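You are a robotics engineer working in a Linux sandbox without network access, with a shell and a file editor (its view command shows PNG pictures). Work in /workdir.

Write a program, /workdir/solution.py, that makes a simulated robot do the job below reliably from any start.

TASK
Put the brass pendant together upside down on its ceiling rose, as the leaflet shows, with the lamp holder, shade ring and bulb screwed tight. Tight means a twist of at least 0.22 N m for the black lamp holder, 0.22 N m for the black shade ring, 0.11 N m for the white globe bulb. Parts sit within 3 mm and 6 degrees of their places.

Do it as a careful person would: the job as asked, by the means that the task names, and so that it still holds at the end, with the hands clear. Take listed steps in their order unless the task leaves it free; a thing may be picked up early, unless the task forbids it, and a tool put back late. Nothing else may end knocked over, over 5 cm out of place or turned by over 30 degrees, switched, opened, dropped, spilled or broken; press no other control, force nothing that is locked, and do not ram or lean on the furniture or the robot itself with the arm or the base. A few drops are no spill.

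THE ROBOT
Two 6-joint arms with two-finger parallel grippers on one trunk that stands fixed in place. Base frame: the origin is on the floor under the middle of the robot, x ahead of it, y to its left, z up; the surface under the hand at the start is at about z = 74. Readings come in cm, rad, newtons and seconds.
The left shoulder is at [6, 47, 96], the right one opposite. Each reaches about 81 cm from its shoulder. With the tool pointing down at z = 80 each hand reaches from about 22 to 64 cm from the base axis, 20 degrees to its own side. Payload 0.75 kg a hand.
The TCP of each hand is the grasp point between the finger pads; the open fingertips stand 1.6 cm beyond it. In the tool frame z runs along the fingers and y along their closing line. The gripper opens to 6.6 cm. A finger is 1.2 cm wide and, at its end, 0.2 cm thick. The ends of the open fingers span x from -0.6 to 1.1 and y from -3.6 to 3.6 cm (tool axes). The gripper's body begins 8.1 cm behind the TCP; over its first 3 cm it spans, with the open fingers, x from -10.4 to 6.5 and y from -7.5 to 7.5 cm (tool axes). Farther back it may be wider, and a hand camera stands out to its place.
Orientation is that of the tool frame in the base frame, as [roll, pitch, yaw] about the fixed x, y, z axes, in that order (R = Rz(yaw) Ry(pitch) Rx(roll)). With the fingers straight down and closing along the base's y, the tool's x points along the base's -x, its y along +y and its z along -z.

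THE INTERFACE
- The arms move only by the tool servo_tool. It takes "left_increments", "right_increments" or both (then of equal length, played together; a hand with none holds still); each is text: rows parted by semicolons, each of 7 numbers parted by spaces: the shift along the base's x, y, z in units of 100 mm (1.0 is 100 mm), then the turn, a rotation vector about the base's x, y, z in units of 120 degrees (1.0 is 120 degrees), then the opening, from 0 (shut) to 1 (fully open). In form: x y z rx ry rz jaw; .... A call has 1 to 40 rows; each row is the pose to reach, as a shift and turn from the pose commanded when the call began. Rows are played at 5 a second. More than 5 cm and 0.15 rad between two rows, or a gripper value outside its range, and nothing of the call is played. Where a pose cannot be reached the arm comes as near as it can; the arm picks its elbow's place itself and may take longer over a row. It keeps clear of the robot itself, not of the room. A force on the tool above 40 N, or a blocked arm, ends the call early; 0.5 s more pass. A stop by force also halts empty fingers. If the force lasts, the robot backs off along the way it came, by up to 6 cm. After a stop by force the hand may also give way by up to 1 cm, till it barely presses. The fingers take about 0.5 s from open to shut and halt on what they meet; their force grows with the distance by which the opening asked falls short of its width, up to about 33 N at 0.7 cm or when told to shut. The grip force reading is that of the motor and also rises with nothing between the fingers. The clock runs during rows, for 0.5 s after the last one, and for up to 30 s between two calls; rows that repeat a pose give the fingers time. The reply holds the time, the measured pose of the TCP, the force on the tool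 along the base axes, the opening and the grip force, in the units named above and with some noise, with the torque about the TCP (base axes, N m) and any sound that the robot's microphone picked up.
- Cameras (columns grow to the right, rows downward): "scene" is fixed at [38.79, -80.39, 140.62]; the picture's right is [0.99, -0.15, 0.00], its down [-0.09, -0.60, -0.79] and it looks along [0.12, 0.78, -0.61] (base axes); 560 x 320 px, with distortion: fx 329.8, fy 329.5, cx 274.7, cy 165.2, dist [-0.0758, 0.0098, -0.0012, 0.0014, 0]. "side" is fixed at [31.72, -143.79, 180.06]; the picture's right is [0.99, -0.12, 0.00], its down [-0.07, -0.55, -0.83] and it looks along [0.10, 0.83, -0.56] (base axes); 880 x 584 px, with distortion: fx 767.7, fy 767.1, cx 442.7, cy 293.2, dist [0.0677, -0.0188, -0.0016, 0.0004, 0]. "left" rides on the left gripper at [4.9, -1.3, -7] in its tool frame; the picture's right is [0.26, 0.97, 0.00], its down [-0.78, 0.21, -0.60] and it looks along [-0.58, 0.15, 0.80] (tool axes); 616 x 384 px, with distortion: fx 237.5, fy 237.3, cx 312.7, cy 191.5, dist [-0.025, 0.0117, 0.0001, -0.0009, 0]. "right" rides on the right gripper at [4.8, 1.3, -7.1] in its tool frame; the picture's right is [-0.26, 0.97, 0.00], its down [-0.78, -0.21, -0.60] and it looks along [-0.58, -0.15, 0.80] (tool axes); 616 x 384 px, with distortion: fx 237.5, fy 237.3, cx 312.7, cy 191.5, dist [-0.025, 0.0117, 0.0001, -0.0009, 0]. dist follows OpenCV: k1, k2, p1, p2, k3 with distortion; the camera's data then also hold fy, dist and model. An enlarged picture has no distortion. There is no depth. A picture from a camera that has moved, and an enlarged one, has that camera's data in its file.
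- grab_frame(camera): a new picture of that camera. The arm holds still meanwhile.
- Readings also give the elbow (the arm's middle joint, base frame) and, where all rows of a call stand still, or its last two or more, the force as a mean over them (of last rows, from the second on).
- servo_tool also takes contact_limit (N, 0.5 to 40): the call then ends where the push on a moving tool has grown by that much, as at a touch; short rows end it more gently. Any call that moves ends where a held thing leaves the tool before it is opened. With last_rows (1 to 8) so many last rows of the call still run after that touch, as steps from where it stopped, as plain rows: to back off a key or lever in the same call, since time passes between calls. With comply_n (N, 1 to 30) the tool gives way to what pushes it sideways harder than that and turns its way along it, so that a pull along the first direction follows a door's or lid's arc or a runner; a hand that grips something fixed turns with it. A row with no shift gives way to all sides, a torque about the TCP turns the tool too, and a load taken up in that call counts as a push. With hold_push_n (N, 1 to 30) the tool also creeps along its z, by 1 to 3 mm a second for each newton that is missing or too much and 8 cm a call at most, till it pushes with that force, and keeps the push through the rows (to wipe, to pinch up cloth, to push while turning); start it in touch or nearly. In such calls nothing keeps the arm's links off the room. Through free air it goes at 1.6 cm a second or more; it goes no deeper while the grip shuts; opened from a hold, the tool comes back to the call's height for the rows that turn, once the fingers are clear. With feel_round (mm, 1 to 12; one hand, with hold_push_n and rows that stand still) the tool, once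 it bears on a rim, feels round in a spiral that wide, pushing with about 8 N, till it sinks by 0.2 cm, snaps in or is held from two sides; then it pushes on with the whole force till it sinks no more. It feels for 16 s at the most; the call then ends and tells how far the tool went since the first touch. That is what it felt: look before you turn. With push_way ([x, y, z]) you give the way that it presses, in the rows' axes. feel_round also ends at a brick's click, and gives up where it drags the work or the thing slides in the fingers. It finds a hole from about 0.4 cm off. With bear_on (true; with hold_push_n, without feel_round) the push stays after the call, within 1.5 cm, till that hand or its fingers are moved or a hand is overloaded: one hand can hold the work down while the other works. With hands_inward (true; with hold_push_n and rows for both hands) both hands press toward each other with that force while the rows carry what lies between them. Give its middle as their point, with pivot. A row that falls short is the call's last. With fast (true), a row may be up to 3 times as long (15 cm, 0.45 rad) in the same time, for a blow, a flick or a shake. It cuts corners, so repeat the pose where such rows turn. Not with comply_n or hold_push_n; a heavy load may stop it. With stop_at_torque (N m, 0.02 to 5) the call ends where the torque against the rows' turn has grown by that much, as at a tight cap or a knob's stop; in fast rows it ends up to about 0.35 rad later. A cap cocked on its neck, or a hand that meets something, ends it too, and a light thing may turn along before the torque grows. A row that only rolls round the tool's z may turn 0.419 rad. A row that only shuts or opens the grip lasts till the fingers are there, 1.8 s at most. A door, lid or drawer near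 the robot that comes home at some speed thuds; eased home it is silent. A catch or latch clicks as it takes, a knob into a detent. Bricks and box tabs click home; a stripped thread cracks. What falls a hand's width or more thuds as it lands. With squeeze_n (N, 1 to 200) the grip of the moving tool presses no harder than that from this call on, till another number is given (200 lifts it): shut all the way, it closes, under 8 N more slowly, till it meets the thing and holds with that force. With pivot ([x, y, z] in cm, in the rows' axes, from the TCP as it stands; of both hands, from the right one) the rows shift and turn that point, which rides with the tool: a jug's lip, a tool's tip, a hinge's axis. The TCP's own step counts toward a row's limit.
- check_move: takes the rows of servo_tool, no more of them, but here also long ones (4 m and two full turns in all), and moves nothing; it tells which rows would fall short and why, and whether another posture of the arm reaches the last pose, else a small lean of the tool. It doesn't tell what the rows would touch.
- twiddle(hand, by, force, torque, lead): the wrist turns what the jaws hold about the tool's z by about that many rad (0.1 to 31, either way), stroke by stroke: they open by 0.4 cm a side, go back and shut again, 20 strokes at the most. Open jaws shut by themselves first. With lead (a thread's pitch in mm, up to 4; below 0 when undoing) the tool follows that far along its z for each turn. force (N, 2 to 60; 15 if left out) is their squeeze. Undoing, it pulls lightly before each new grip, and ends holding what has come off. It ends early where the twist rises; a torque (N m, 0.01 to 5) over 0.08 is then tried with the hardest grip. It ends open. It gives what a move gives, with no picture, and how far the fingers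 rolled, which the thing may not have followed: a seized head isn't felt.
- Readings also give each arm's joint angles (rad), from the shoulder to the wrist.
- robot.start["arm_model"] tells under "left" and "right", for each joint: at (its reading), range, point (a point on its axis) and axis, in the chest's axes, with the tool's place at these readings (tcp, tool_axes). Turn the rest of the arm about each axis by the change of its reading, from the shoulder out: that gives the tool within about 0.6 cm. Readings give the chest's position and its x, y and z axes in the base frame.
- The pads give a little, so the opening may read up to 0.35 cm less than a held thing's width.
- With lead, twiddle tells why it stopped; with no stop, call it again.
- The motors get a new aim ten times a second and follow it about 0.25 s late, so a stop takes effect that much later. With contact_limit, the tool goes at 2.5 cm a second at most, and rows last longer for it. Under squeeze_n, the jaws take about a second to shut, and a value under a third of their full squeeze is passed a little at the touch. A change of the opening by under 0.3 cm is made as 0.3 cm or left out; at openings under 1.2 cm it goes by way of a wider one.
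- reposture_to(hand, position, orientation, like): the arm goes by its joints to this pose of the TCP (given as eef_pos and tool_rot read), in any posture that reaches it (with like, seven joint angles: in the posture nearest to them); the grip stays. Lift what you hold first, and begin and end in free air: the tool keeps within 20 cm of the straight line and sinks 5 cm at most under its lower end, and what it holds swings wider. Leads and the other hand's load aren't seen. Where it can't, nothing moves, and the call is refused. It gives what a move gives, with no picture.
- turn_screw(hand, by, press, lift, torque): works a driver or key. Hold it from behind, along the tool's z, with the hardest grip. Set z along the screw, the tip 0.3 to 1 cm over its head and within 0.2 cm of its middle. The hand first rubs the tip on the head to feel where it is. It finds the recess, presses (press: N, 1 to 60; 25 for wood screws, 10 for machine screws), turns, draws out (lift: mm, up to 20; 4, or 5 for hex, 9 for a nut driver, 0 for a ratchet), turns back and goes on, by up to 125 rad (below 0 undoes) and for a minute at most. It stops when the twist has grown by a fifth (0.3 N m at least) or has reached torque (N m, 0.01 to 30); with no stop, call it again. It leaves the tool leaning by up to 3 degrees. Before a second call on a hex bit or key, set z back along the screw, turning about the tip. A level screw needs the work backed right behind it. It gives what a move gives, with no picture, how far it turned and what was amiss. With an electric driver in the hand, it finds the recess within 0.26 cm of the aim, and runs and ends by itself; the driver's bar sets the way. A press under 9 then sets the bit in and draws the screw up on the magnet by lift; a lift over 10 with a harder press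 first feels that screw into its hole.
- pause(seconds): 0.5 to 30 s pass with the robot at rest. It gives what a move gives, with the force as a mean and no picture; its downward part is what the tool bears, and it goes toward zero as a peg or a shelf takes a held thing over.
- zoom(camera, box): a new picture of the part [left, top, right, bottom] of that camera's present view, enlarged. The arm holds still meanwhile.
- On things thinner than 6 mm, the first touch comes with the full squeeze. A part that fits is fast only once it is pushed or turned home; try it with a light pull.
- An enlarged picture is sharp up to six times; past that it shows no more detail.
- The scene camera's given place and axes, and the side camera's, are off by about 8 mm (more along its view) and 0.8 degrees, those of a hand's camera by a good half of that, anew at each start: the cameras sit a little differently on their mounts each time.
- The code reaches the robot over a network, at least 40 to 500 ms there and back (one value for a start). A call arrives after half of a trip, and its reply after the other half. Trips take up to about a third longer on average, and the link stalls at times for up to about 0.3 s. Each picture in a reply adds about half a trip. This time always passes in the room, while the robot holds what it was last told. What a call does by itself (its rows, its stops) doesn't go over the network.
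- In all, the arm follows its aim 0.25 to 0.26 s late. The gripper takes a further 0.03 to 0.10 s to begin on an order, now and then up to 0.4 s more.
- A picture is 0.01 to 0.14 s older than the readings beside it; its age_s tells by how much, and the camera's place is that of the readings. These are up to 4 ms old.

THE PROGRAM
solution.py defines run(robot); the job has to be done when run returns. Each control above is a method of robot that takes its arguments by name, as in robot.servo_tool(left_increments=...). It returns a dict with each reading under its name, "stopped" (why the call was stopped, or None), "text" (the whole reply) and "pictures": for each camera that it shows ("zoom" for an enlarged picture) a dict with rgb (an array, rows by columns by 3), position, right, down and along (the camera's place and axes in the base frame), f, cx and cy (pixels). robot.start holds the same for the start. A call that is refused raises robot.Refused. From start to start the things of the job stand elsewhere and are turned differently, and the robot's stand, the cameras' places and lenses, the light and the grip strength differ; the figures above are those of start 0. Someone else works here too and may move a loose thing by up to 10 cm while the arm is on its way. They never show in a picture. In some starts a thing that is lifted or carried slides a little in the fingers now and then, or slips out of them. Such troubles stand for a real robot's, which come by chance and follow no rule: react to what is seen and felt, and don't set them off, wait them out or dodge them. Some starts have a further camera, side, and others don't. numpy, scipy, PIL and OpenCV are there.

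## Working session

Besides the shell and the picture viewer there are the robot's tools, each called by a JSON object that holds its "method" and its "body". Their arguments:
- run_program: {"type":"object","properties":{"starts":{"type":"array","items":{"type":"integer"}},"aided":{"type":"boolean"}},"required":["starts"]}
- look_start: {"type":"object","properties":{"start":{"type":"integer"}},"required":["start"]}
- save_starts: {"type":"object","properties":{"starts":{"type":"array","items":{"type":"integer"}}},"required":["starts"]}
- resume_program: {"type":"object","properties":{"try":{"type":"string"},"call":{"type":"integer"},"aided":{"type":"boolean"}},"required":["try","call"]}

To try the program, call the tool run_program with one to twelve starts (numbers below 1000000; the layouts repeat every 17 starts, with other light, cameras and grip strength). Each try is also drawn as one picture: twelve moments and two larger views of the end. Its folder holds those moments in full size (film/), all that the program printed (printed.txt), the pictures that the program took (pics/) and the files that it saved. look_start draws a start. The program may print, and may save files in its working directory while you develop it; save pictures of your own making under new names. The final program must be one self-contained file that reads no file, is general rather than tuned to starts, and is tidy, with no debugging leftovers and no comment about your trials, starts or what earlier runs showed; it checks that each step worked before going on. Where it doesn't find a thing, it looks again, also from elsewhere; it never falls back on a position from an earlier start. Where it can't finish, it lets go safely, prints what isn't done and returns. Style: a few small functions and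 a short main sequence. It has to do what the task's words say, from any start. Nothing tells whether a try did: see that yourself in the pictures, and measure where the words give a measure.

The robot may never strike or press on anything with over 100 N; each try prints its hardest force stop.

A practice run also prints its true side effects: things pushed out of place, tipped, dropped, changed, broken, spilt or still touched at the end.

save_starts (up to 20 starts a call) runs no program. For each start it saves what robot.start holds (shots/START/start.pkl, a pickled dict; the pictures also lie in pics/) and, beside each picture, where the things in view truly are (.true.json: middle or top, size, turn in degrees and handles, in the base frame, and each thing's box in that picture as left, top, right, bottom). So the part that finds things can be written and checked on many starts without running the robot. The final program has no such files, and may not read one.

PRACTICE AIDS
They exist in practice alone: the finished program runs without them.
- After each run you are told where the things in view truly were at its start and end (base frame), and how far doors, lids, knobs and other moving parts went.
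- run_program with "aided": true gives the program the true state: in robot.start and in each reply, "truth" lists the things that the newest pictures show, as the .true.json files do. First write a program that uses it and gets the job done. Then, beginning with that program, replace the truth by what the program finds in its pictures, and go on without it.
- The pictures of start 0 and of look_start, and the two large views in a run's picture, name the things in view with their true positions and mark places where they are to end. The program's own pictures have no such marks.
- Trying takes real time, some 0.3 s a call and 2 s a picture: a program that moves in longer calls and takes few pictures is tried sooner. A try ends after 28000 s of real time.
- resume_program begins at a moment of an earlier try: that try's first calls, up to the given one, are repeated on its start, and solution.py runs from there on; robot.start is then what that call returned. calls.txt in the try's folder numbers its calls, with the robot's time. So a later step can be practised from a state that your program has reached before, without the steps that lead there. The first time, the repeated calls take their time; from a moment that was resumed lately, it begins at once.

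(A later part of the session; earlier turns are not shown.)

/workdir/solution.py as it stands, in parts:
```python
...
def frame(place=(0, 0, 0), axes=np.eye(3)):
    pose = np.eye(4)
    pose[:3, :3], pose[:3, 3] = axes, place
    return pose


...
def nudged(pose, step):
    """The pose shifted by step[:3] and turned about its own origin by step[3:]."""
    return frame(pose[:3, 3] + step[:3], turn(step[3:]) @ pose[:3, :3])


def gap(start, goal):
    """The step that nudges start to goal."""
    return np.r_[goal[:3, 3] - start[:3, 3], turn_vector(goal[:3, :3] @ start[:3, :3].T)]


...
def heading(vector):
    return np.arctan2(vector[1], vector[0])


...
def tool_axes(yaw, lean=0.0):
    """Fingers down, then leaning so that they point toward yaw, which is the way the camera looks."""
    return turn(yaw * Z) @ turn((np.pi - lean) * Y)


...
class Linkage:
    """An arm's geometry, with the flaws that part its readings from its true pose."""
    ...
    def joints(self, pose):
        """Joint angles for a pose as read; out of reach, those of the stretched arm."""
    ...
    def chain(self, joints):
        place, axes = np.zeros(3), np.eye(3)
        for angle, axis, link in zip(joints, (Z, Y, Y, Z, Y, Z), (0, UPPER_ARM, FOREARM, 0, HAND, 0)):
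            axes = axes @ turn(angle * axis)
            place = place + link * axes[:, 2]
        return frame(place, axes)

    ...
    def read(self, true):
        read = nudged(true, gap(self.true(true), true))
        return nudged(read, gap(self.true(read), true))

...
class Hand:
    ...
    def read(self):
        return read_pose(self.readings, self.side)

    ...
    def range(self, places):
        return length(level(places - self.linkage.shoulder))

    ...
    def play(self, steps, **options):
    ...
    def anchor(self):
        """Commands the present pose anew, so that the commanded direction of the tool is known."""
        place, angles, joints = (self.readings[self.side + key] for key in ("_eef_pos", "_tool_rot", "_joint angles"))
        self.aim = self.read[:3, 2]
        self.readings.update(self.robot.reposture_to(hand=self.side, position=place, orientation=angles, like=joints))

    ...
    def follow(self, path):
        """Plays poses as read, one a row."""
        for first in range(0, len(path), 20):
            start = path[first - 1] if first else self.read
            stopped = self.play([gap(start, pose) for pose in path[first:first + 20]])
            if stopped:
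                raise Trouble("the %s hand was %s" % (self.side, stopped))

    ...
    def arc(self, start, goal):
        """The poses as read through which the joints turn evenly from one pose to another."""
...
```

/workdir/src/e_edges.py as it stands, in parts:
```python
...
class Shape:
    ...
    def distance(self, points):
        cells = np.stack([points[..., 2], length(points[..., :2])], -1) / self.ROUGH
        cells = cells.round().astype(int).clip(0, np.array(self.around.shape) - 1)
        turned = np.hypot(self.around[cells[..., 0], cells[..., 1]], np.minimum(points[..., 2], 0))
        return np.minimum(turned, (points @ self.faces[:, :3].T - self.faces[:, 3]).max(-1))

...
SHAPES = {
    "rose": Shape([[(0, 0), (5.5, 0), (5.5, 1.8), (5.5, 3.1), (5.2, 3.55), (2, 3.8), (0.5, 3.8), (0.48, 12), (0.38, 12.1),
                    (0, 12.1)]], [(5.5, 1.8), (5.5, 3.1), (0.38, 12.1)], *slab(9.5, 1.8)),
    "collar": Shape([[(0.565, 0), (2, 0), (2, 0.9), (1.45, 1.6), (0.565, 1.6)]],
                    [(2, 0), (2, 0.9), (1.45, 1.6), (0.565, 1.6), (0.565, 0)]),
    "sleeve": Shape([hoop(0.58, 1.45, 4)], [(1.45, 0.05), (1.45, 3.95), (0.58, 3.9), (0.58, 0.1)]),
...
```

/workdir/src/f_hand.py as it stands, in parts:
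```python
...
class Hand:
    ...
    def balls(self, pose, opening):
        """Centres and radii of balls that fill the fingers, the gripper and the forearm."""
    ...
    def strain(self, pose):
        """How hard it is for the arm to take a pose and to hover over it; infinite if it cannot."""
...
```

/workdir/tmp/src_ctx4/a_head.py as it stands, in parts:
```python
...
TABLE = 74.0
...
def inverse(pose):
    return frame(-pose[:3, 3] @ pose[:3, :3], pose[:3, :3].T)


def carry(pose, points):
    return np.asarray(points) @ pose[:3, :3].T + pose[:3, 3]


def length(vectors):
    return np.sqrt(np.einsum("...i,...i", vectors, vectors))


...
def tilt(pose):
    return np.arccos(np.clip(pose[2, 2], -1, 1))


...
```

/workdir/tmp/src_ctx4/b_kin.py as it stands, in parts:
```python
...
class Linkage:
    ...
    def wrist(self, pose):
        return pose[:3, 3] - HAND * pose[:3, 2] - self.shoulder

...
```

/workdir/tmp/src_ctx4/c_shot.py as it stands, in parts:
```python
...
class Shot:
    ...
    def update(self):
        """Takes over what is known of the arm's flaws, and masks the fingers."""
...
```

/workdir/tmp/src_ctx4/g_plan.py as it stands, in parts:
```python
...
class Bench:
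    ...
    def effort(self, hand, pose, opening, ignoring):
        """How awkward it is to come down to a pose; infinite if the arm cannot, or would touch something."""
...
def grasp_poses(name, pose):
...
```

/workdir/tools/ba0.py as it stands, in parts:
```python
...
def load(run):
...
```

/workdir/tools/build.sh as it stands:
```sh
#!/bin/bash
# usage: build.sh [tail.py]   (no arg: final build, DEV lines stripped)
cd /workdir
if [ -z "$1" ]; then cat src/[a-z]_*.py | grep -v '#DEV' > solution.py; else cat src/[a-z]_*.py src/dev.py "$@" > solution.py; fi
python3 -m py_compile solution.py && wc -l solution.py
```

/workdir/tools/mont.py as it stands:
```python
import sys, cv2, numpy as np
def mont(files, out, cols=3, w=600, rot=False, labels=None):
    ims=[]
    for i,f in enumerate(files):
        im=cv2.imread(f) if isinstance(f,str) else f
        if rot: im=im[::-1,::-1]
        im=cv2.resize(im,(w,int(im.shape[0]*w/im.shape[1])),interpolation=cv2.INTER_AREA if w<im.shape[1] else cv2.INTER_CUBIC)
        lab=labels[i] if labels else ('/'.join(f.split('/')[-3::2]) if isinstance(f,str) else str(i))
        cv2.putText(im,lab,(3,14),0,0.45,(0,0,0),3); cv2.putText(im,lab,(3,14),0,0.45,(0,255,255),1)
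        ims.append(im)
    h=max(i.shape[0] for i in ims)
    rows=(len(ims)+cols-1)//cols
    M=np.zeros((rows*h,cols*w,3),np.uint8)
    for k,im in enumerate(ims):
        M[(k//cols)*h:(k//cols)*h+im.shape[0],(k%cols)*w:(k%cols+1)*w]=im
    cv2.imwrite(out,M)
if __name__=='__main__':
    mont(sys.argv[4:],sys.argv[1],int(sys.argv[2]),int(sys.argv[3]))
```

```bash
cd /workdir && cp solution.py tmp/sol_022.py && cat > exp/stiff.py <<'E'
def run(robot):
    readings = dict(robot.start); h = Hand(robot, "right", readings); rng = np.random.default_rng(0)
    spot = np.array([44, -13, 93.])
    h.follow(h.arc(h.pose, frame(spot + 8 * Z, tool_axes(heading(spot - h.linkage.shoulder)))))
    cmd = h.read; h.anchor(); out = []
    for i in range(36):
        step = gap(cmd, nudged(out[0][0] if out else cmd, rng.normal(size=6) * [.8, .8, .8, .03, .03, .05]))
        h.play([step] * 5); cmd = nudged(cmd, step)
        out.append((cmd, h.read, readings["right_ft_force"], readings["right_moment"], readings["right_joint angles"]))
    pickle.dump((h.linkage.shoulder, out), open("stiff.pkl", "wb"))
E
tools/build.sh exp/stiff.py
```

```text
1631 solution.py
```

{"method": "run_program", "body": {"starts": [2,3,35,44], "aided": true}}

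```text
start 2: the program crashed; ended at 25 s after 17 calls; force stops 0; side effects: none; picture: runs/023_start2/film.png
truly, at the start (base frame, cm): pendant ceiling rose middle [50.2, -21.5, 80.0], turned -178.0 degrees; small brass collar middle [41.4, -1.9, 74.8], turned -153.0 degrees; walnut sleeve middle [61.2, 15.7, 76.0], turned 124.0 degrees; wide brass boss middle [61.8, 0.6, 74.8], turned -96.0 degrees; brass dome shade middle [51.1, -49.3, 76.1], turned 81.0 degrees; red heat washer middle [34.5, -31.7, 74.4], turned -105.0 degrees; black lamp holder middle [34.1, -16.6, 76.3], turned -78.0 degrees; black shade ring middle [36.4, -46.8, 74.6], turned -70.0 degrees; white globe bulb middle [38.9, 20.6, 76.0], turned 85.0 degrees; bulb block middle [52.0, 16.0, 75.0], turned -90.0 degrees
truly, at the end (base frame, cm): pendant ceiling rose middle [50.2, -21.5, 80.0], turned -178.0 degrees; small brass collar middle [41.4, -1.9, 74.8], turned -153.0 degrees; walnut sleeve middle [61.2, 15.7, 76.0], turned 124.0 degrees; wide brass boss middle [61.8, 0.6, 74.8], turned -96.0 degrees; brass dome shade middle [51.1, -49.3, 76.1], turned 81.0 degrees; red heat washer middle [34.5, -31.7, 74.4], turned -105.0 degrees; black lamp holder middle [34.1, -16.6, 76.3], turned -78.0 degrees; black shade ring middle [36.4, -46.8, 74.6], turned -70.0 degrees; white globe bulb middle [38.9, 20.6, 76.0], turned 85.0 degrees; bulb block middle [52.0, 16.0, 75.0], turned -90.0 degrees; pendant leaflet middle [81.4, -15.8, 87.3], turned -88.0 degrees
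Traceback (most recent call last):
  File "solution.py", line 1629, in run
    h.play([step] * 5); cmd = nudged(cmd, step)
    ~~~~~~^^^^^^^^^^^^
  File "solution.py", line 623, in play
    reply = self.robot.servo_tool(**{self.side + "_increments": rows}, **options)
Refused: row 1 steps farther than a row can; nothing moved

start 3: the program crashed; ended at 27 s after 17 calls; force stops 0; side effects: none; picture: runs/023_start3/film.png
truly, at the start (base frame, cm): pendant ceiling rose middle [48.2, -14.6, 80.0], turned -88.0 degrees; small brass collar middle [59.5, 7.6, 74.8], turned -21.0 degrees; walnut sleeve middle [33.6, 1.3, 76.0], turned -39.0 degrees; wide brass boss middle [31.8, 10.2, 74.8], turned -140.0 degrees; brass dome shade middle [64.6, -39.6, 76.1], turned -176.0 degrees; red heat washer middle [46.2, -37.1, 74.4], turned -111.0 degrees; black lamp holder middle [45.5, 5.5, 76.3], turned -125.0 degrees; black shade ring middle [33.5, -40.7, 74.6], turned 166.0 degrees; white globe bulb middle [45.7, 24.5, 76.0], turned 47.0 degrees; bulb block middle [52.0, 16.0, 75.0], turned -90.0 degrees
truly, at the end (base frame, cm): pendant ceiling rose middle [48.2, -14.6, 80.0], turned -88.0 degrees; small brass collar middle [59.5, 7.6, 74.8], turned -21.0 degrees; walnut sleeve middle [33.6, 1.3, 76.0], turned -39.0 degrees; wide brass boss middle [31.8, 10.2, 74.8], turned -140.0 degrees; brass dome shade middle [64.6, -39.6, 76.1], turned -176.0 degrees; red heat washer middle [46.2, -37.1, 74.4], turned -111.0 degrees; black lamp holder middle [45.5, 5.5, 76.3], turned -125.0 degrees; black shade ring middle [33.5, -40.7, 74.6], turned 166.0 degrees; white globe bulb middle [45.7, 24.5, 76.0], turned 47.0 degrees; pendant leaflet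 middle [77.2, -4.1, 87.3], turned -92.0 degrees; bulb block middle [52.0, 16.0, 75.0], turned -90.0 degrees
Traceback (most recent call last):
  File "solution.py", line 1629, in run
    h.play([step] * 5); cmd = nudged(cmd, step)
    ~~~~~~^^^^^^^^^^^^
  File "solution.py", line 623, in play
    reply = self.robot.servo_tool(**{self.side + "_increments": rows}, **options)
Refused: row 1 steps farther than a row can; nothing moved

start 35: the program crashed; ended at 26 s after 17 calls; force stops 0; side effects: none; picture: runs/023_start35/film.png
truly, at the start (base frame, cm): pendant ceiling rose middle [40.5, -13.4, 80.0], turned -124.0 degrees; small brass collar middle [40.0, 24.6, 74.8], turned 105.0 degrees; walnut sleeve middle [40.9, 7.5, 76.0], turned 5.0 degrees; wide brass boss middle [27.0, 12.5, 74.8], turned -171.0 degrees; brass dome shade middle [53.4, -41.9, 76.1], turned -107.0 degrees; red heat washer middle [36.7, -34.2, 74.4], turned 60.0 degrees; black lamp holder middle [38.6, 15.3, 76.3], turned -44.0 degrees; black shade ring middle [34.6, -45.1, 74.6], turned 94.0 degrees; white globe bulb middle [58.3, 30.0, 76.0], turned 61.0 degrees; bulb block middle [54.2, 22.7, 75.0], turned -73.0 degrees
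truly, at the end (base frame, cm): pendant ceiling rose middle [40.5, -13.4, 80.0], turned -124.0 degrees; small brass collar middle [40.0, 24.6, 74.8], turned 105.0 degrees; walnut sleeve middle [40.9, 7.5, 76.0], turned 5.0 degrees; wide brass boss middle [27.0, 12.5, 74.8], turned -171.0 degrees; brass dome shade middle [53.4, -41.9, 76.1], turned -107.0 degrees; red heat washer middle [36.7, -34.2, 74.4], turned 60.0 degrees; black lamp holder middle [38.6, 15.3, 76.3], turned -44.0 degrees; black shade ring middle [34.6, -45.1, 74.6], turned 94.0 degrees; white globe bulb middle [58.3, 30.0, 76.0], turned 61.0 degrees; pendant leaflet middle [69.0, -4.6, 87.3], turned -89.0 degrees; bulb block middle [54.2, 22.7, 75.0], turned -73.0 degrees
Traceback (most recent call last):
  File "solution.py", line 1629, in run
    h.play([step] * 5); cmd = nudged(cmd, step)
    ~~~~~~^^^^^^^^^^^^
  File "solution.py", line 623, in play
    reply = self.robot.servo_tool(**{self.side + "_increments": rows}, **options)
Refused: row 1 steps farther than a row can; nothing moved

start 44: the program crashed; ended at 29 s after 17 calls; force stops 0; side effects: none; picture: runs/023_start44/film.png
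truly, at the start (base frame, cm): pendant ceiling rose middle [51.5, -1.8, 80.0], turned -76.0 degrees; small brass collar middle [53.8, 34.6, 74.8], turned -80.0 degrees; walnut sleeve middle [31.3, -8.2, 76.0], turned 168.0 degrees; wide brass boss middle [55.8, 15.8, 74.8], turned -137.0 degrees; brass dome shade middle [52.4, -25.8, 76.1], turned 109.0 degrees; red heat washer middle [34.8, -24.9, 74.4], turned -93.0 degrees; black lamp holder middle [34.1, 9.8, 76.3], turned -123.0 degrees; black shade ring middle [36.2, -32.7, 74.6], turned -97.0 degrees; white globe bulb middle [35.2, 19.7, 76.0], turned 40.0 degrees; bulb block middle [52.0, 26.0, 75.0], turned -90.0 degrees
truly, at the end (base frame, cm): pendant ceiling rose middle [51.5, -1.8, 80.0], turned -76.0 degrees; small brass collar middle [53.8, 34.6, 74.8], turned -80.0 degrees; walnut sleeve middle [31.3, -8.2, 76.0], turned 168.0 degrees; wide brass boss middle [55.8, 15.8, 74.8], turned -137.0 degrees; brass dome shade middle [52.4, -25.8, 76.1], turned 109.0 degrees; red heat washer middle [34.8, -24.9, 74.4], turned -93.0 degrees; black lamp holder middle [34.1, 9.8, 76.3], turned -123.0 degrees; black shade ring middle [36.2, -32.7, 74.6], turned -97.0 degrees; white globe bulb middle [35.2, 19.7, 76.0], turned 40.0 degrees; pendant leaflet middle [76.4, -15.6, 87.3], turned -86.0 degrees; bulb block middle [52.0, 26.0, 75.0], turned -90.0 degrees
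Traceback (most recent call last):
  File "solution.py", line 1629, in run
    h.play([step] * 5); cmd = nudged(cmd, step)
    ~~~~~~^^^^^^^^^^^^
  File "solution.py", line 623, in play
    reply = self.robot.servo_tool(**{self.side + "_increments": rows}, **options)
Refused: row 1 steps farther than a row can; nothing moved
```

```bash
cd /workdir && cp tmp/sol_022.py solution.py && cat > tmp/st.py <<'E'
exec(open('/workdir/tools/lib.py').read())
for f in sorted(glob.glob('/workdir/runs/023*/stiff.pkl')):
    sh,out=pickle.load(open(f,'rb')); L=Linkage(sh,np.eye(4)); D=[];T=[]
    for cmd,rd,F,M,q in out:
        j=L.joints(rd); J=np.array([gap(L.chain(j),L.chain(j+e))*1e4 for e in np.eye(6)*1e-4])
        D.append(L.joints(cmd)-j); T.append(-J@np.r_[F,np.multiply(M,100)])
    D=np.array(D);T=np.array(T); print(f[14:26],'F mean',np.mean([o[2] for o in out],0),'sd',np.std([o[2] for o in out],0))
    for i in range(6):
        k,b=np.polyfit(D[:,i],T[:,i],1); print('  j%d k %6.0f  offset at zero torque %5.1f mrad  range %5.1f..%5.1f  resid %.1f Ncm  torque range %.0f %.0f'%(i,k,-b/k*1e3,*np.percentile(D[:,i],[8,92])*1e3,np.std(T[:,i]-k*D[:,i]-b),*(k*np.percentile(D[:,i],[8,92])+b)))
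E
python3 tmp/st.py
```

```text
(no output)
```

```bash
cd /workdir && sed -i 's/h.play(\[step\] \* 5)/h.play([step \/ 3, step * .67] + [step] * 4)/' exp/stiff.py && tools/build.sh exp/stiff.py; sed -i 's/023\*/024*/' tmp/st.py
```

```text
1631 solution.py
```

{"method": "run_program", "body": {"starts": [2,35,44], "aided": true}}

```text
start 2: the program ran to its end; ended at 67 s after 38 calls; force stops 0; side effects: none; picture: runs/024_start2/film.png
truly, at the start (base frame, cm): pendant ceiling rose middle [50.2, -21.5, 80.0], turned -178.0 degrees; small brass collar middle [41.4, -1.9, 74.8], turned -153.0 degrees; walnut sleeve middle [61.2, 15.7, 76.0], turned 124.0 degrees; wide brass boss middle [61.8, 0.6, 74.8], turned -96.0 degrees; brass dome shade middle [51.1, -49.3, 76.1], turned 81.0 degrees; red heat washer middle [34.5, -31.7, 74.4], turned -105.0 degrees; black lamp holder middle [34.1, -16.6, 76.3], turned -78.0 degrees; black shade ring middle [36.4, -46.8, 74.6], turned -70.0 degrees; white globe bulb middle [38.9, 20.6, 76.0], turned 85.0 degrees; bulb block middle [52.0, 16.0, 75.0], turned -90.0 degrees
truly, at the end (base frame, cm): pendant ceiling rose middle [50.2, -21.5, 80.0], turned -178.0 degrees; small brass collar middle [41.4, -1.9, 74.8], turned -153.0 degrees; walnut sleeve middle [61.2, 15.7, 76.0], turned 124.0 degrees; wide brass boss middle [61.8, 0.6, 74.8], turned -96.0 degrees; brass dome shade middle [51.1, -49.3, 76.1], turned 81.0 degrees; red heat washer middle [34.5, -31.7, 74.4], turned -105.0 degrees; black lamp holder middle [34.1, -16.6, 76.3], turned -78.0 degrees; black shade ring middle [36.4, -46.8, 74.6], turned -70.0 degrees; white globe bulb middle [38.9, 20.6, 76.0], turned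 85.0 degrees; bulb block middle [52.0, 16.0, 75.0], turned -90.0 degrees; pendant leaflet middle [81.4, -15.8, 87.3], turned -88.0 degrees

start 35: the program ran to its end; ended at 69 s after 38 calls; force stops 0; side effects: none; picture: runs/024_start35/film.png
truly, at the start (base frame, cm): pendant ceiling rose middle [40.5, -13.4, 80.0], turned -124.0 degrees; small brass collar middle [40.0, 24.6, 74.8], turned 105.0 degrees; walnut sleeve middle [40.9, 7.5, 76.0], turned 5.0 degrees; wide brass boss middle [27.0, 12.5, 74.8], turned -171.0 degrees; brass dome shade middle [53.4, -41.9, 76.1], turned -107.0 degrees; red heat washer middle [36.7, -34.2, 74.4], turned 60.0 degrees; black lamp holder middle [38.6, 15.3, 76.3], turned -44.0 degrees; black shade ring middle [34.6, -45.1, 74.6], turned 94.0 degrees; white globe bulb middle [58.3, 30.0, 76.0], turned 61.0 degrees; bulb block middle [54.2, 22.7, 75.0], turned -73.0 degrees
truly, at the end (base frame, cm): pendant ceiling rose middle [40.5, -13.4, 80.0], turned -124.0 degrees; small brass collar middle [40.0, 24.6, 74.8], turned 105.0 degrees; walnut sleeve middle [40.9, 7.5, 76.0], turned 5.0 degrees; wide brass boss middle [27.0, 12.5, 74.8], turned -171.0 degrees; brass dome shade middle [53.4, -41.9, 76.1], turned -107.0 degrees; red heat washer middle [36.7, -34.2, 74.4], turned 60.0 degrees; black lamp holder middle [38.6, 15.3, 76.3], turned -44.0 degrees; black shade ring middle [34.6, -45.1, 74.6], turned 94.0 degrees; white globe bulb middle [58.3, 30.0, 76.0], turned 61.0 degrees; pendant leaflet middle [69.0, -4.6, 87.3], turned -89.0 degrees; bulb block middle [54.2, 22.7, 75.0], turned -73.0 degrees

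start 44: the program ran to its end; ended at 75 s after 38 calls; force stops 0; side effects: none; picture: runs/024_start44/film.png
truly, at the start (base frame, cm): pendant ceiling rose middle [51.5, -1.8, 80.0], turned -76.0 degrees; small brass collar middle [53.8, 34.6, 74.8], turned -80.0 degrees; walnut sleeve middle [31.3, -8.2, 76.0], turned 168.0 degrees; wide brass boss middle [55.8, 15.8, 74.8], turned -137.0 degrees; brass dome shade middle [52.4, -25.8, 76.1], turned 109.0 degrees; red heat washer middle [34.8, -24.9, 74.4], turned -93.0 degrees; black lamp holder middle [34.1, 9.8, 76.3], turned -123.0 degrees; black shade ring middle [36.2, -32.7, 74.6], turned -97.0 degrees; white globe bulb middle [35.2, 19.7, 76.0], turned 40.0 degrees; bulb block middle [52.0, 26.0, 75.0], turned -90.0 degrees
truly, at the end (base frame, cm): pendant ceiling rose middle [51.5, -1.8, 80.0], turned -76.0 degrees; small brass collar middle [53.8, 34.6, 74.8], turned -80.0 degrees; walnut sleeve middle [31.3, -8.2, 76.0], turned 168.0 degrees; wide brass boss middle [55.8, 15.8, 74.8], turned -137.0 degrees; brass dome shade middle [52.4, -25.8, 76.1], turned 109.0 degrees; red heat washer middle [34.8, -24.9, 74.4], turned -93.0 degrees; black lamp holder middle [34.1, 9.8, 76.3], turned -123.0 degrees; black shade ring middle [36.2, -32.7, 74.6], turned -97.0 degrees; white globe bulb middle [35.2, 19.7, 76.0], turned 40.0 degrees; pendant leaflet middle [76.4, -15.6, 87.3], turned -86.0 degrees; bulb block middle [52.0, 26.0, 75.0], turned -90.0 degrees
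```

```bash
cd /workdir && cp tmp/sol_022.py solution.py && python3 tmp/st.py
```

```text
024_start2/s F mean [ 0.57  0.73 -0.56] sd [7.95 7.31 2.89]
  j0 k    854  offset at zero torque   8.7 mrad  range  -3.5..  2.8  resid 31.2 Ncm  torque range -10 -5
  j1 k  -5458  offset at zero torque -24.7 mrad  range -37.6.. -2.2  resid 58.8 Ncm  torque range 71 -123
  j2 k  13296  offset at zero torque -11.7 mrad  range -28.0..  3.6  resid 221.9 Ncm  torque range -216 203
  j3 k    645  offset at zero torque   6.5 mrad  range  -2.6..  5.1  resid 11.7 Ncm  torque range -6 -1
  j4 k  -9330  offset at zero torque   3.7 mrad  range  -6.3.. 12.7  resid 194.7 Ncm  torque range 93 -84
  j5 k    142  offset at zero torque  -1.1 mrad  range  -4.5..  5.5  resid 2.0 Ncm  torque range -0 1
024_start35/ F mean [-0.27 -0.29 -0.84] sd [7.95 7.17 2.66]
  j0 k   4690  offset at zero torque  -0.8 mrad  range  -3.8..  2.9  resid 24.8 Ncm  torque range -14 17
  j1 k  -3882  offset at zero torque -27.5 mrad  range -38.5.. -1.6  resid 48.1 Ncm  torque range 42 -100
  j2 k  18043  offset at zero torque  -8.5 mrad  range -24.5..  4.7  resid 156.7 Ncm  torque range -289 238
  j3 k    393  offset at zero torque  -2.0 mrad  range  -3.4..  4.5  resid 10.3 Ncm  torque range -1 3
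  j4 k -20886  offset at zero torque   1.0 mrad  range  -7.7..  9.7  resid 141.4 Ncm  torque range 181 -183
  j5 k    283  offset at zero torque  -0.6 mrad  range  -4.9..  4.2  resid 2.2 Ncm  torque range -1 1
024_start44/ F mean [ 0.34  0.1  -0.51] sd [7.95 7.38 2.86]
  j0 k   3407  offset at zero torque  -2.7 mrad  range  -3.9..  3.8  resid 29.8 Ncm  torque range -4 22
  j1 k  -4969  offset at zero torque -23.4 mrad  range -35.8.. -2.1  resid 57.8 Ncm  torque range 62 -106
  j2 k  23200  offset at zero torque -10.8 mrad  range -22.4..  0.6  resid 169.4 Ncm  torque range -269 265
  j3 k   1919  offset at zero torque  -1.1 mrad  range  -4.5..  4.7  resid 12.1 Ncm  torque range -6 11
  j4 k -21166  offset at zero torque   1.4 mrad  range  -4.6..  8.7  resid 171.9 Ncm  torque range 125 -155
  j5 k    344  offset at zero torque  -1.0 mrad  range  -5.2..  5.0  resid 2.2 Ncm  torque range -1 2
```

```bash
cd /workdir && python3 - <<'E'
exec(open('/workdir/tools/lib.py').read())
sh,out=pickle.load(open('runs/024_start35/stiff.pkl','rb')); L=Linkage(sh,np.eye(4))
for cmd,rd,F,M,q in out[:22]: print(((L.joints(cmd)-L.joints(rd))*1e3).round(),F,M,q[1],q[3],q[5])
st=pickle.load(open('shots/0/start.pkl','rb')); print(st['arm_model']['right']['range'])
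E
```

```text
[  1. -17.  -8.  -3.   2.   0.] [0.2, 1.2, 0.6] [-0.01, 0.04, -0.01] 0.559 0.935 1.672
[  3.  -2. -24.  -4.  10.   0.] [-8.7, -7.6, -2.5] [0.15, -0.11, 0.02] 0.621 0.84 1.712
[ -1. -36.  -3.   3.  -3.  -0.] [8.1, 8.4, 1.6] [-0.22, 0.09, -0.03] 0.51 1.079 1.6
[-2. -9. -9.  6. -0. -1.] [-7.9, -6.4, -3.5] [0.09, -0.18, -0.04] 0.55 0.944 1.627
[  1.  -3. -20.  -1.   9.   1.] [-7.3, -6.0, -2.3] [0.16, -0.07, 0.01] 0.579 0.911 1.676
[ -1. -37.   2.   4.  -8.  -4.] [9.2, 8.6, 2.3] [-0.17, 0.11, 0.0] 0.538 0.998 1.642
[ -1. -34.  -5.   1.  -3.  -2.] [9.0, 7.9, 2.7] [-0.15, 0.12, 0.01] 0.504 1.033 1.592
[ -4.  -6. -19.   2.   5.  -7.] [-8.3, -8.0, -4.0] [0.14, -0.13, -0.02] 0.66 0.747 1.796
[  3.  -4. -16.  -6.   4.   5.] [-7.5, -8.2, -3.1] [0.09, -0.03, 0.01] 0.675 0.71 1.798
[  0. -35.  -1.   0.  -7.   2.] [9.5, 7.8, 2.2] [-0.15, 0.11, 0.01] 0.515 1.023 1.607
[ -5.   1. -27.   2.   9.  -6.] [-7.8, -5.9, -3.7] [0.08, -0.18, -0.01] 0.522 0.941 1.714
[  1.  -3. -22.  -1.   8.  -5.] [-8.2, -8.4, -3.7] [0.17, -0.13, 0.01] 0.696 0.67 1.838
[ -6. -42.   8.   3. -15.  -5.] [10.6, 10.1, 3.5] [-0.1, 0.15, 0.03] 0.62 0.813 1.77
[ -1. -15.   6.   3.  -9.   1.] [-8.3, -7.0, -4.3] [0.01, -0.08, -0.01] 0.621 0.808 1.738
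[ -2. -40.   5.   4.  -5.  -2.] [9.9, 9.0, 1.1] [-0.23, 0.14, -0.02] 0.525 1.004 1.614
[ -0.  -7. -13.   1.   5.  -0.] [-6.8, -7.4, -3.4] [0.17, -0.1, 0.03] 0.602 0.864 1.714
[ -2. -33.  -7.   0.   2.  -0.] [10.3, 8.6, 1.7] [-0.1, 0.16, 0.02] 0.599 0.934 1.689
[  3. -38.   2.  -0.  -3.   2.] [8.9, 7.8, 1.2] [0.01, 0.08, 0.01] 0.56 0.937 1.693
[ -0. -34.  -3.   1.  -1.   1.] [6.2, 6.5, 1.5] [-0.08, 0.0, 0.0] 0.52 1.042 1.616
[  0.  -1. -25.   0.  13.  -5.] [-7.8, -6.0, -3.1] [0.08, -0.2, -0.03] 0.559 0.888 1.716
[  3.  -2. -24.  -6.   9.   4.] [-8.3, -7.4, -3.6] [0.17, -0.1, 0.04] 0.621 0.819 1.747
[  3. -34.  -6.  -3.   0.   0.] [7.9, 5.3, 0.8] [0.04, 0.05, 0.03] 0.539 1.011 1.632
[[-3.05433, 3.05433], [-1.81514, 1.22173], [0.0, 0.0], [0.03491, 3.10669], [-3.05433, 3.05433], [-1.8326, 2.19911], [-3.05433, 3.05433]]
```

```bash
cd /workdir; grep -h -B1 reposture runs/022_start2/log.txt runs/022_start48/log.txt | grep reposture | sed "s/'like[^]]*]//; s/'hand': 'right', //" | cut -c1-330 | head -8; grep -B1 reposture runs/022_start48/calls.txt | head -8; grep -h regrip runs/022*/log.txt | sed 's/.*regrip//; s/[][]/ /g' | awk '{for(i=1;i<=5;i++){s[i]+=$i;q[i]+=$i*$i; if($i*$i>m[i])m[i]=$i*$i}}END{for(i=1;i<=5;i++)print s[i]/NR,sqrt(q[i]/NR),sqrt(m[i])}'; grep -h " stroke" runs/02[012]*/log.txt | awk '{print $5}' | sort -n | uniq -c | tr '\n' ' '
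```

```text
[390 593s]   > reposture_to right {'position': [49.64, -21.69, 93.31], 'orientation': [3.101, 0.019, -2.63], }   [49.6, -21.7, 93.04] F [1.3, 0.7, 1.9] M [-0.01, -0.03, -0.02] open 6.61 0.2
[434 692s]   > reposture_to right {'position': [50.05, -21.73, 92.77], 'orientation': [3.103, 0.005, -2.648], }   [50.01, -21.76, 92.45] F [-0.3, 0.1, 1.8] M [0.08, -0.06, 0.01] open 6.61 0.2
[651 962s]   > reposture_to right {'position': [49.87, -21.74, 93.09], 'orientation': [3.101, 0.024, -2.632], }   [49.8, -21.77, 92.74] F [-0.9, 0.1, 2.2] M [0.08, -0.07, 0.0] open 6.61 0.0
[691 1023s]   > reposture_to right {'position': [49.58, -21.47, 92.64], 'orientation': [3.114, 0.017, -2.63], }   [49.53, -21.48, 92.3] F [-0.5, -1.1, 1.8] M [0.11, -0.14, 0.02] open 6.61 0.1
[780 1148s]   > reposture_to right {'position': [50.09, -21.41, 92.18], 'orientation': [3.099, 0.002, -2.63], }   [50.1, -21.44, 91.88] F [-0.6, 1.0, 1.8] M [0.03, -0.08, -0.04] open 6.61 0.0
[812 1197s]   > reposture_to right {'position': [49.9, -21.35, 92.27], 'orientation': [3.1, 0.007, -2.623], }   [49.93, -21.41, 91.95] F [-0.7, -0.4, 0.5] M [0.07, -0.11, -0.01] open 6.58 0.2
[910 1316s]   > reposture_to right {'position': [50.15, -21.39, 97.73], 'orientation': [3.098, -0.014, -2.623], }   [50.1, -21.42, 97.38] F [-1.2, -1.2, 1.5] M [0.04, -0.1, 0.03] open 6.58 0.1
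[944 1386s]   > reposture_to right {'position': [49.94, -21.32, 96.69], 'orientation': [3.096, -0.01, -2.62], }   [49.89, -21.37, 96.24] F [-3.3, -1.4, -0.4] M [0.09, -0.13, 0.02] open 6.55 0.0
278 456.2 s servo_tool
279 457.2 s reposture_to
--
322 567.7 s servo_tool
323 568.8 s reposture_to
--
465 779.6 s servo_tool
466 780.7 s reposture_to
-0.00609524 0.0977558 0.32
-0.011619 0.0841201 0.21
0.0111429 0.134182 0.28
-0.0518095 0.245516 0.89
-0.0572381 0.219534 0.78
      1 -0.27       1 -0.24       2 -0.22       2 -0.21       1 -0.2       2 -0.18       1 -0.16       1 -0.15       4 -0.14       1 -0.13       3 -0.12       4 -0.11       4 -0.1       2 -0.09       1 -0.05       2 -0.01       5 0.0       9 0.01      10 0.02      15 0.03      10 0.04      20 0.05      15 0.06      11 0.07       7 0.08       5 0.09       1 0.1       1 0.14       1 0.15 
```

```bash
cd /workdir && cat tools/state.py && cat >> tools/lib.py <<'E'
def bench_at(run,call=None):
    d=pickle.load(open(f'/workdir/runs/{run}/dev.pkl','rb')); s=d['saves'][call] if call else d
    st=pickle.load(open('/workdir/shots/0/start.pkl','rb'))
    class R: start=st
    b=Bench([Hand(R,k,dict(st)) for k in('left','right')])
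    for h,f,l,o in zip(b.hands,s['flaws'],s['links'],s['hands']): h.linkage.flaws=f; h.linkage.shoulder,h.linkage.mount=l; h.jaw,h.load,h.hold,h.wood=o
    vars(b).update(s['bench']); b.room=s['room']/10
    return b
E
python3 - <<'E'
exec(open('/workdir/tools/lib.py').read())
b=bench_at('022_start2',162); P=b.things['boss']; print(P[:3,3],b.things['leaflet'][:3],b.things['block'][:3,3])
LEANS=np.radians([31,40,45,50,55,60])
for h in b.hands:
  for t in grasp_poses('boss',P):
    s=h.strain(t)
    if s<np.inf:
        c,r=h.balls(t,6.6); sp={n:round(float((SHAPES[n].distance(carry(inverse(p),c+np.arange(0,15,2.5)[:,None,None]*Z))-r-.5*(r>1)).min()),1) for n,p in b.things.items() if n!='boss'}
        print(h.side,round(np.degrees(np.pi-tilt(t))),round(np.degrees(heading(t[:3,2]))),round(s,1),round(b.effort(h,t,6.6,['boss']),1),{n:v for n,v in sp.items() if v<1.5},(c[:,2]-TABLE-r)[r>1].min().round(1),h.linkage.joints(t))
  t=[t for t in grasp_poses('boss',P)]; t=sorted(t,key=lambda t:length(h.linkage.wrist(t)))
  for u in t[:14:2]: print('   ',round(np.degrees(np.pi-tilt(u))),length(h.linkage.wrist(u)).round(1),h.linkage.joints(u)-h.linkage.flaws[:6])
E
```

```text
import sys,pickle,zlib
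d=pickle.load(open(f'/workdir/runs/{sys.argv[1]}/dev.pkl','rb'))['saves']
if len(sys.argv)<3: print({k:(v['bench']['built'][-1:],v['bench']['tight'][-1:],[h[1] for h in v['hands']]) for k,v in d.items()}); sys.exit()
s=d[int(sys.argv[2])]; s['call']=int(sys.argv[2])
open('/workdir/exp/state.py','w').write('import zlib\nSTATE = pickle.loads(zlib.decompress(%r))\n'%zlib.compress(pickle.dumps(s)))
[61.72  0.67 74.  ] [[  1.    -0.03   0.    71.2 ]
 [  0.03   1.     0.   -16.17]
 [  0.     0.     1.    74.  ]] [51.91 16.03 73.99]
left 55 -54 1.1 inf {'block': -0.4} 0.7 [-0.62  1.37  0.72 -1.15  0.28  1.32]
    60 55.4 [-0.69  1.35  0.83  2.83  0.11 -2.86]
    55 56.1 [-0.69  1.35  0.77  0.28  0.08 -0.31]
    55 56.7 [-0.61  1.37  0.71 -1.2   0.3   1.35]
    50 57.0 [-0.69  1.36  0.69  0.04  0.24 -0.07]
    50 57.8 [-0.76  1.4   0.61  0.71  0.42 -0.93]
    60 58.2 [-0.53  1.47  0.56 -1.36  0.6   1.66]
    60 58.7 [-0.84  1.5   0.5   1.21  0.65 -1.57]
    60 56.3 [ 0.72  1.38  0.77 -2.    0.08  2.09]
    55 57.0 [ 0.72  1.38  0.7  -0.58  0.12  0.67]
    60 57.5 [ 0.8   1.43  0.65 -1.37  0.37  1.63]
    55 58.1 [ 0.79  1.44  0.58 -1.    0.4   1.26]
    60 58.5 [ 0.56  1.48  0.53  1.32  0.52 -1.56]
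    45 59.0 [ 0.71  1.44  0.47 -0.11  0.45  0.2 ]
    45 59.3 [ 0.65  1.46  0.43  0.38  0.5  -0.47]
```

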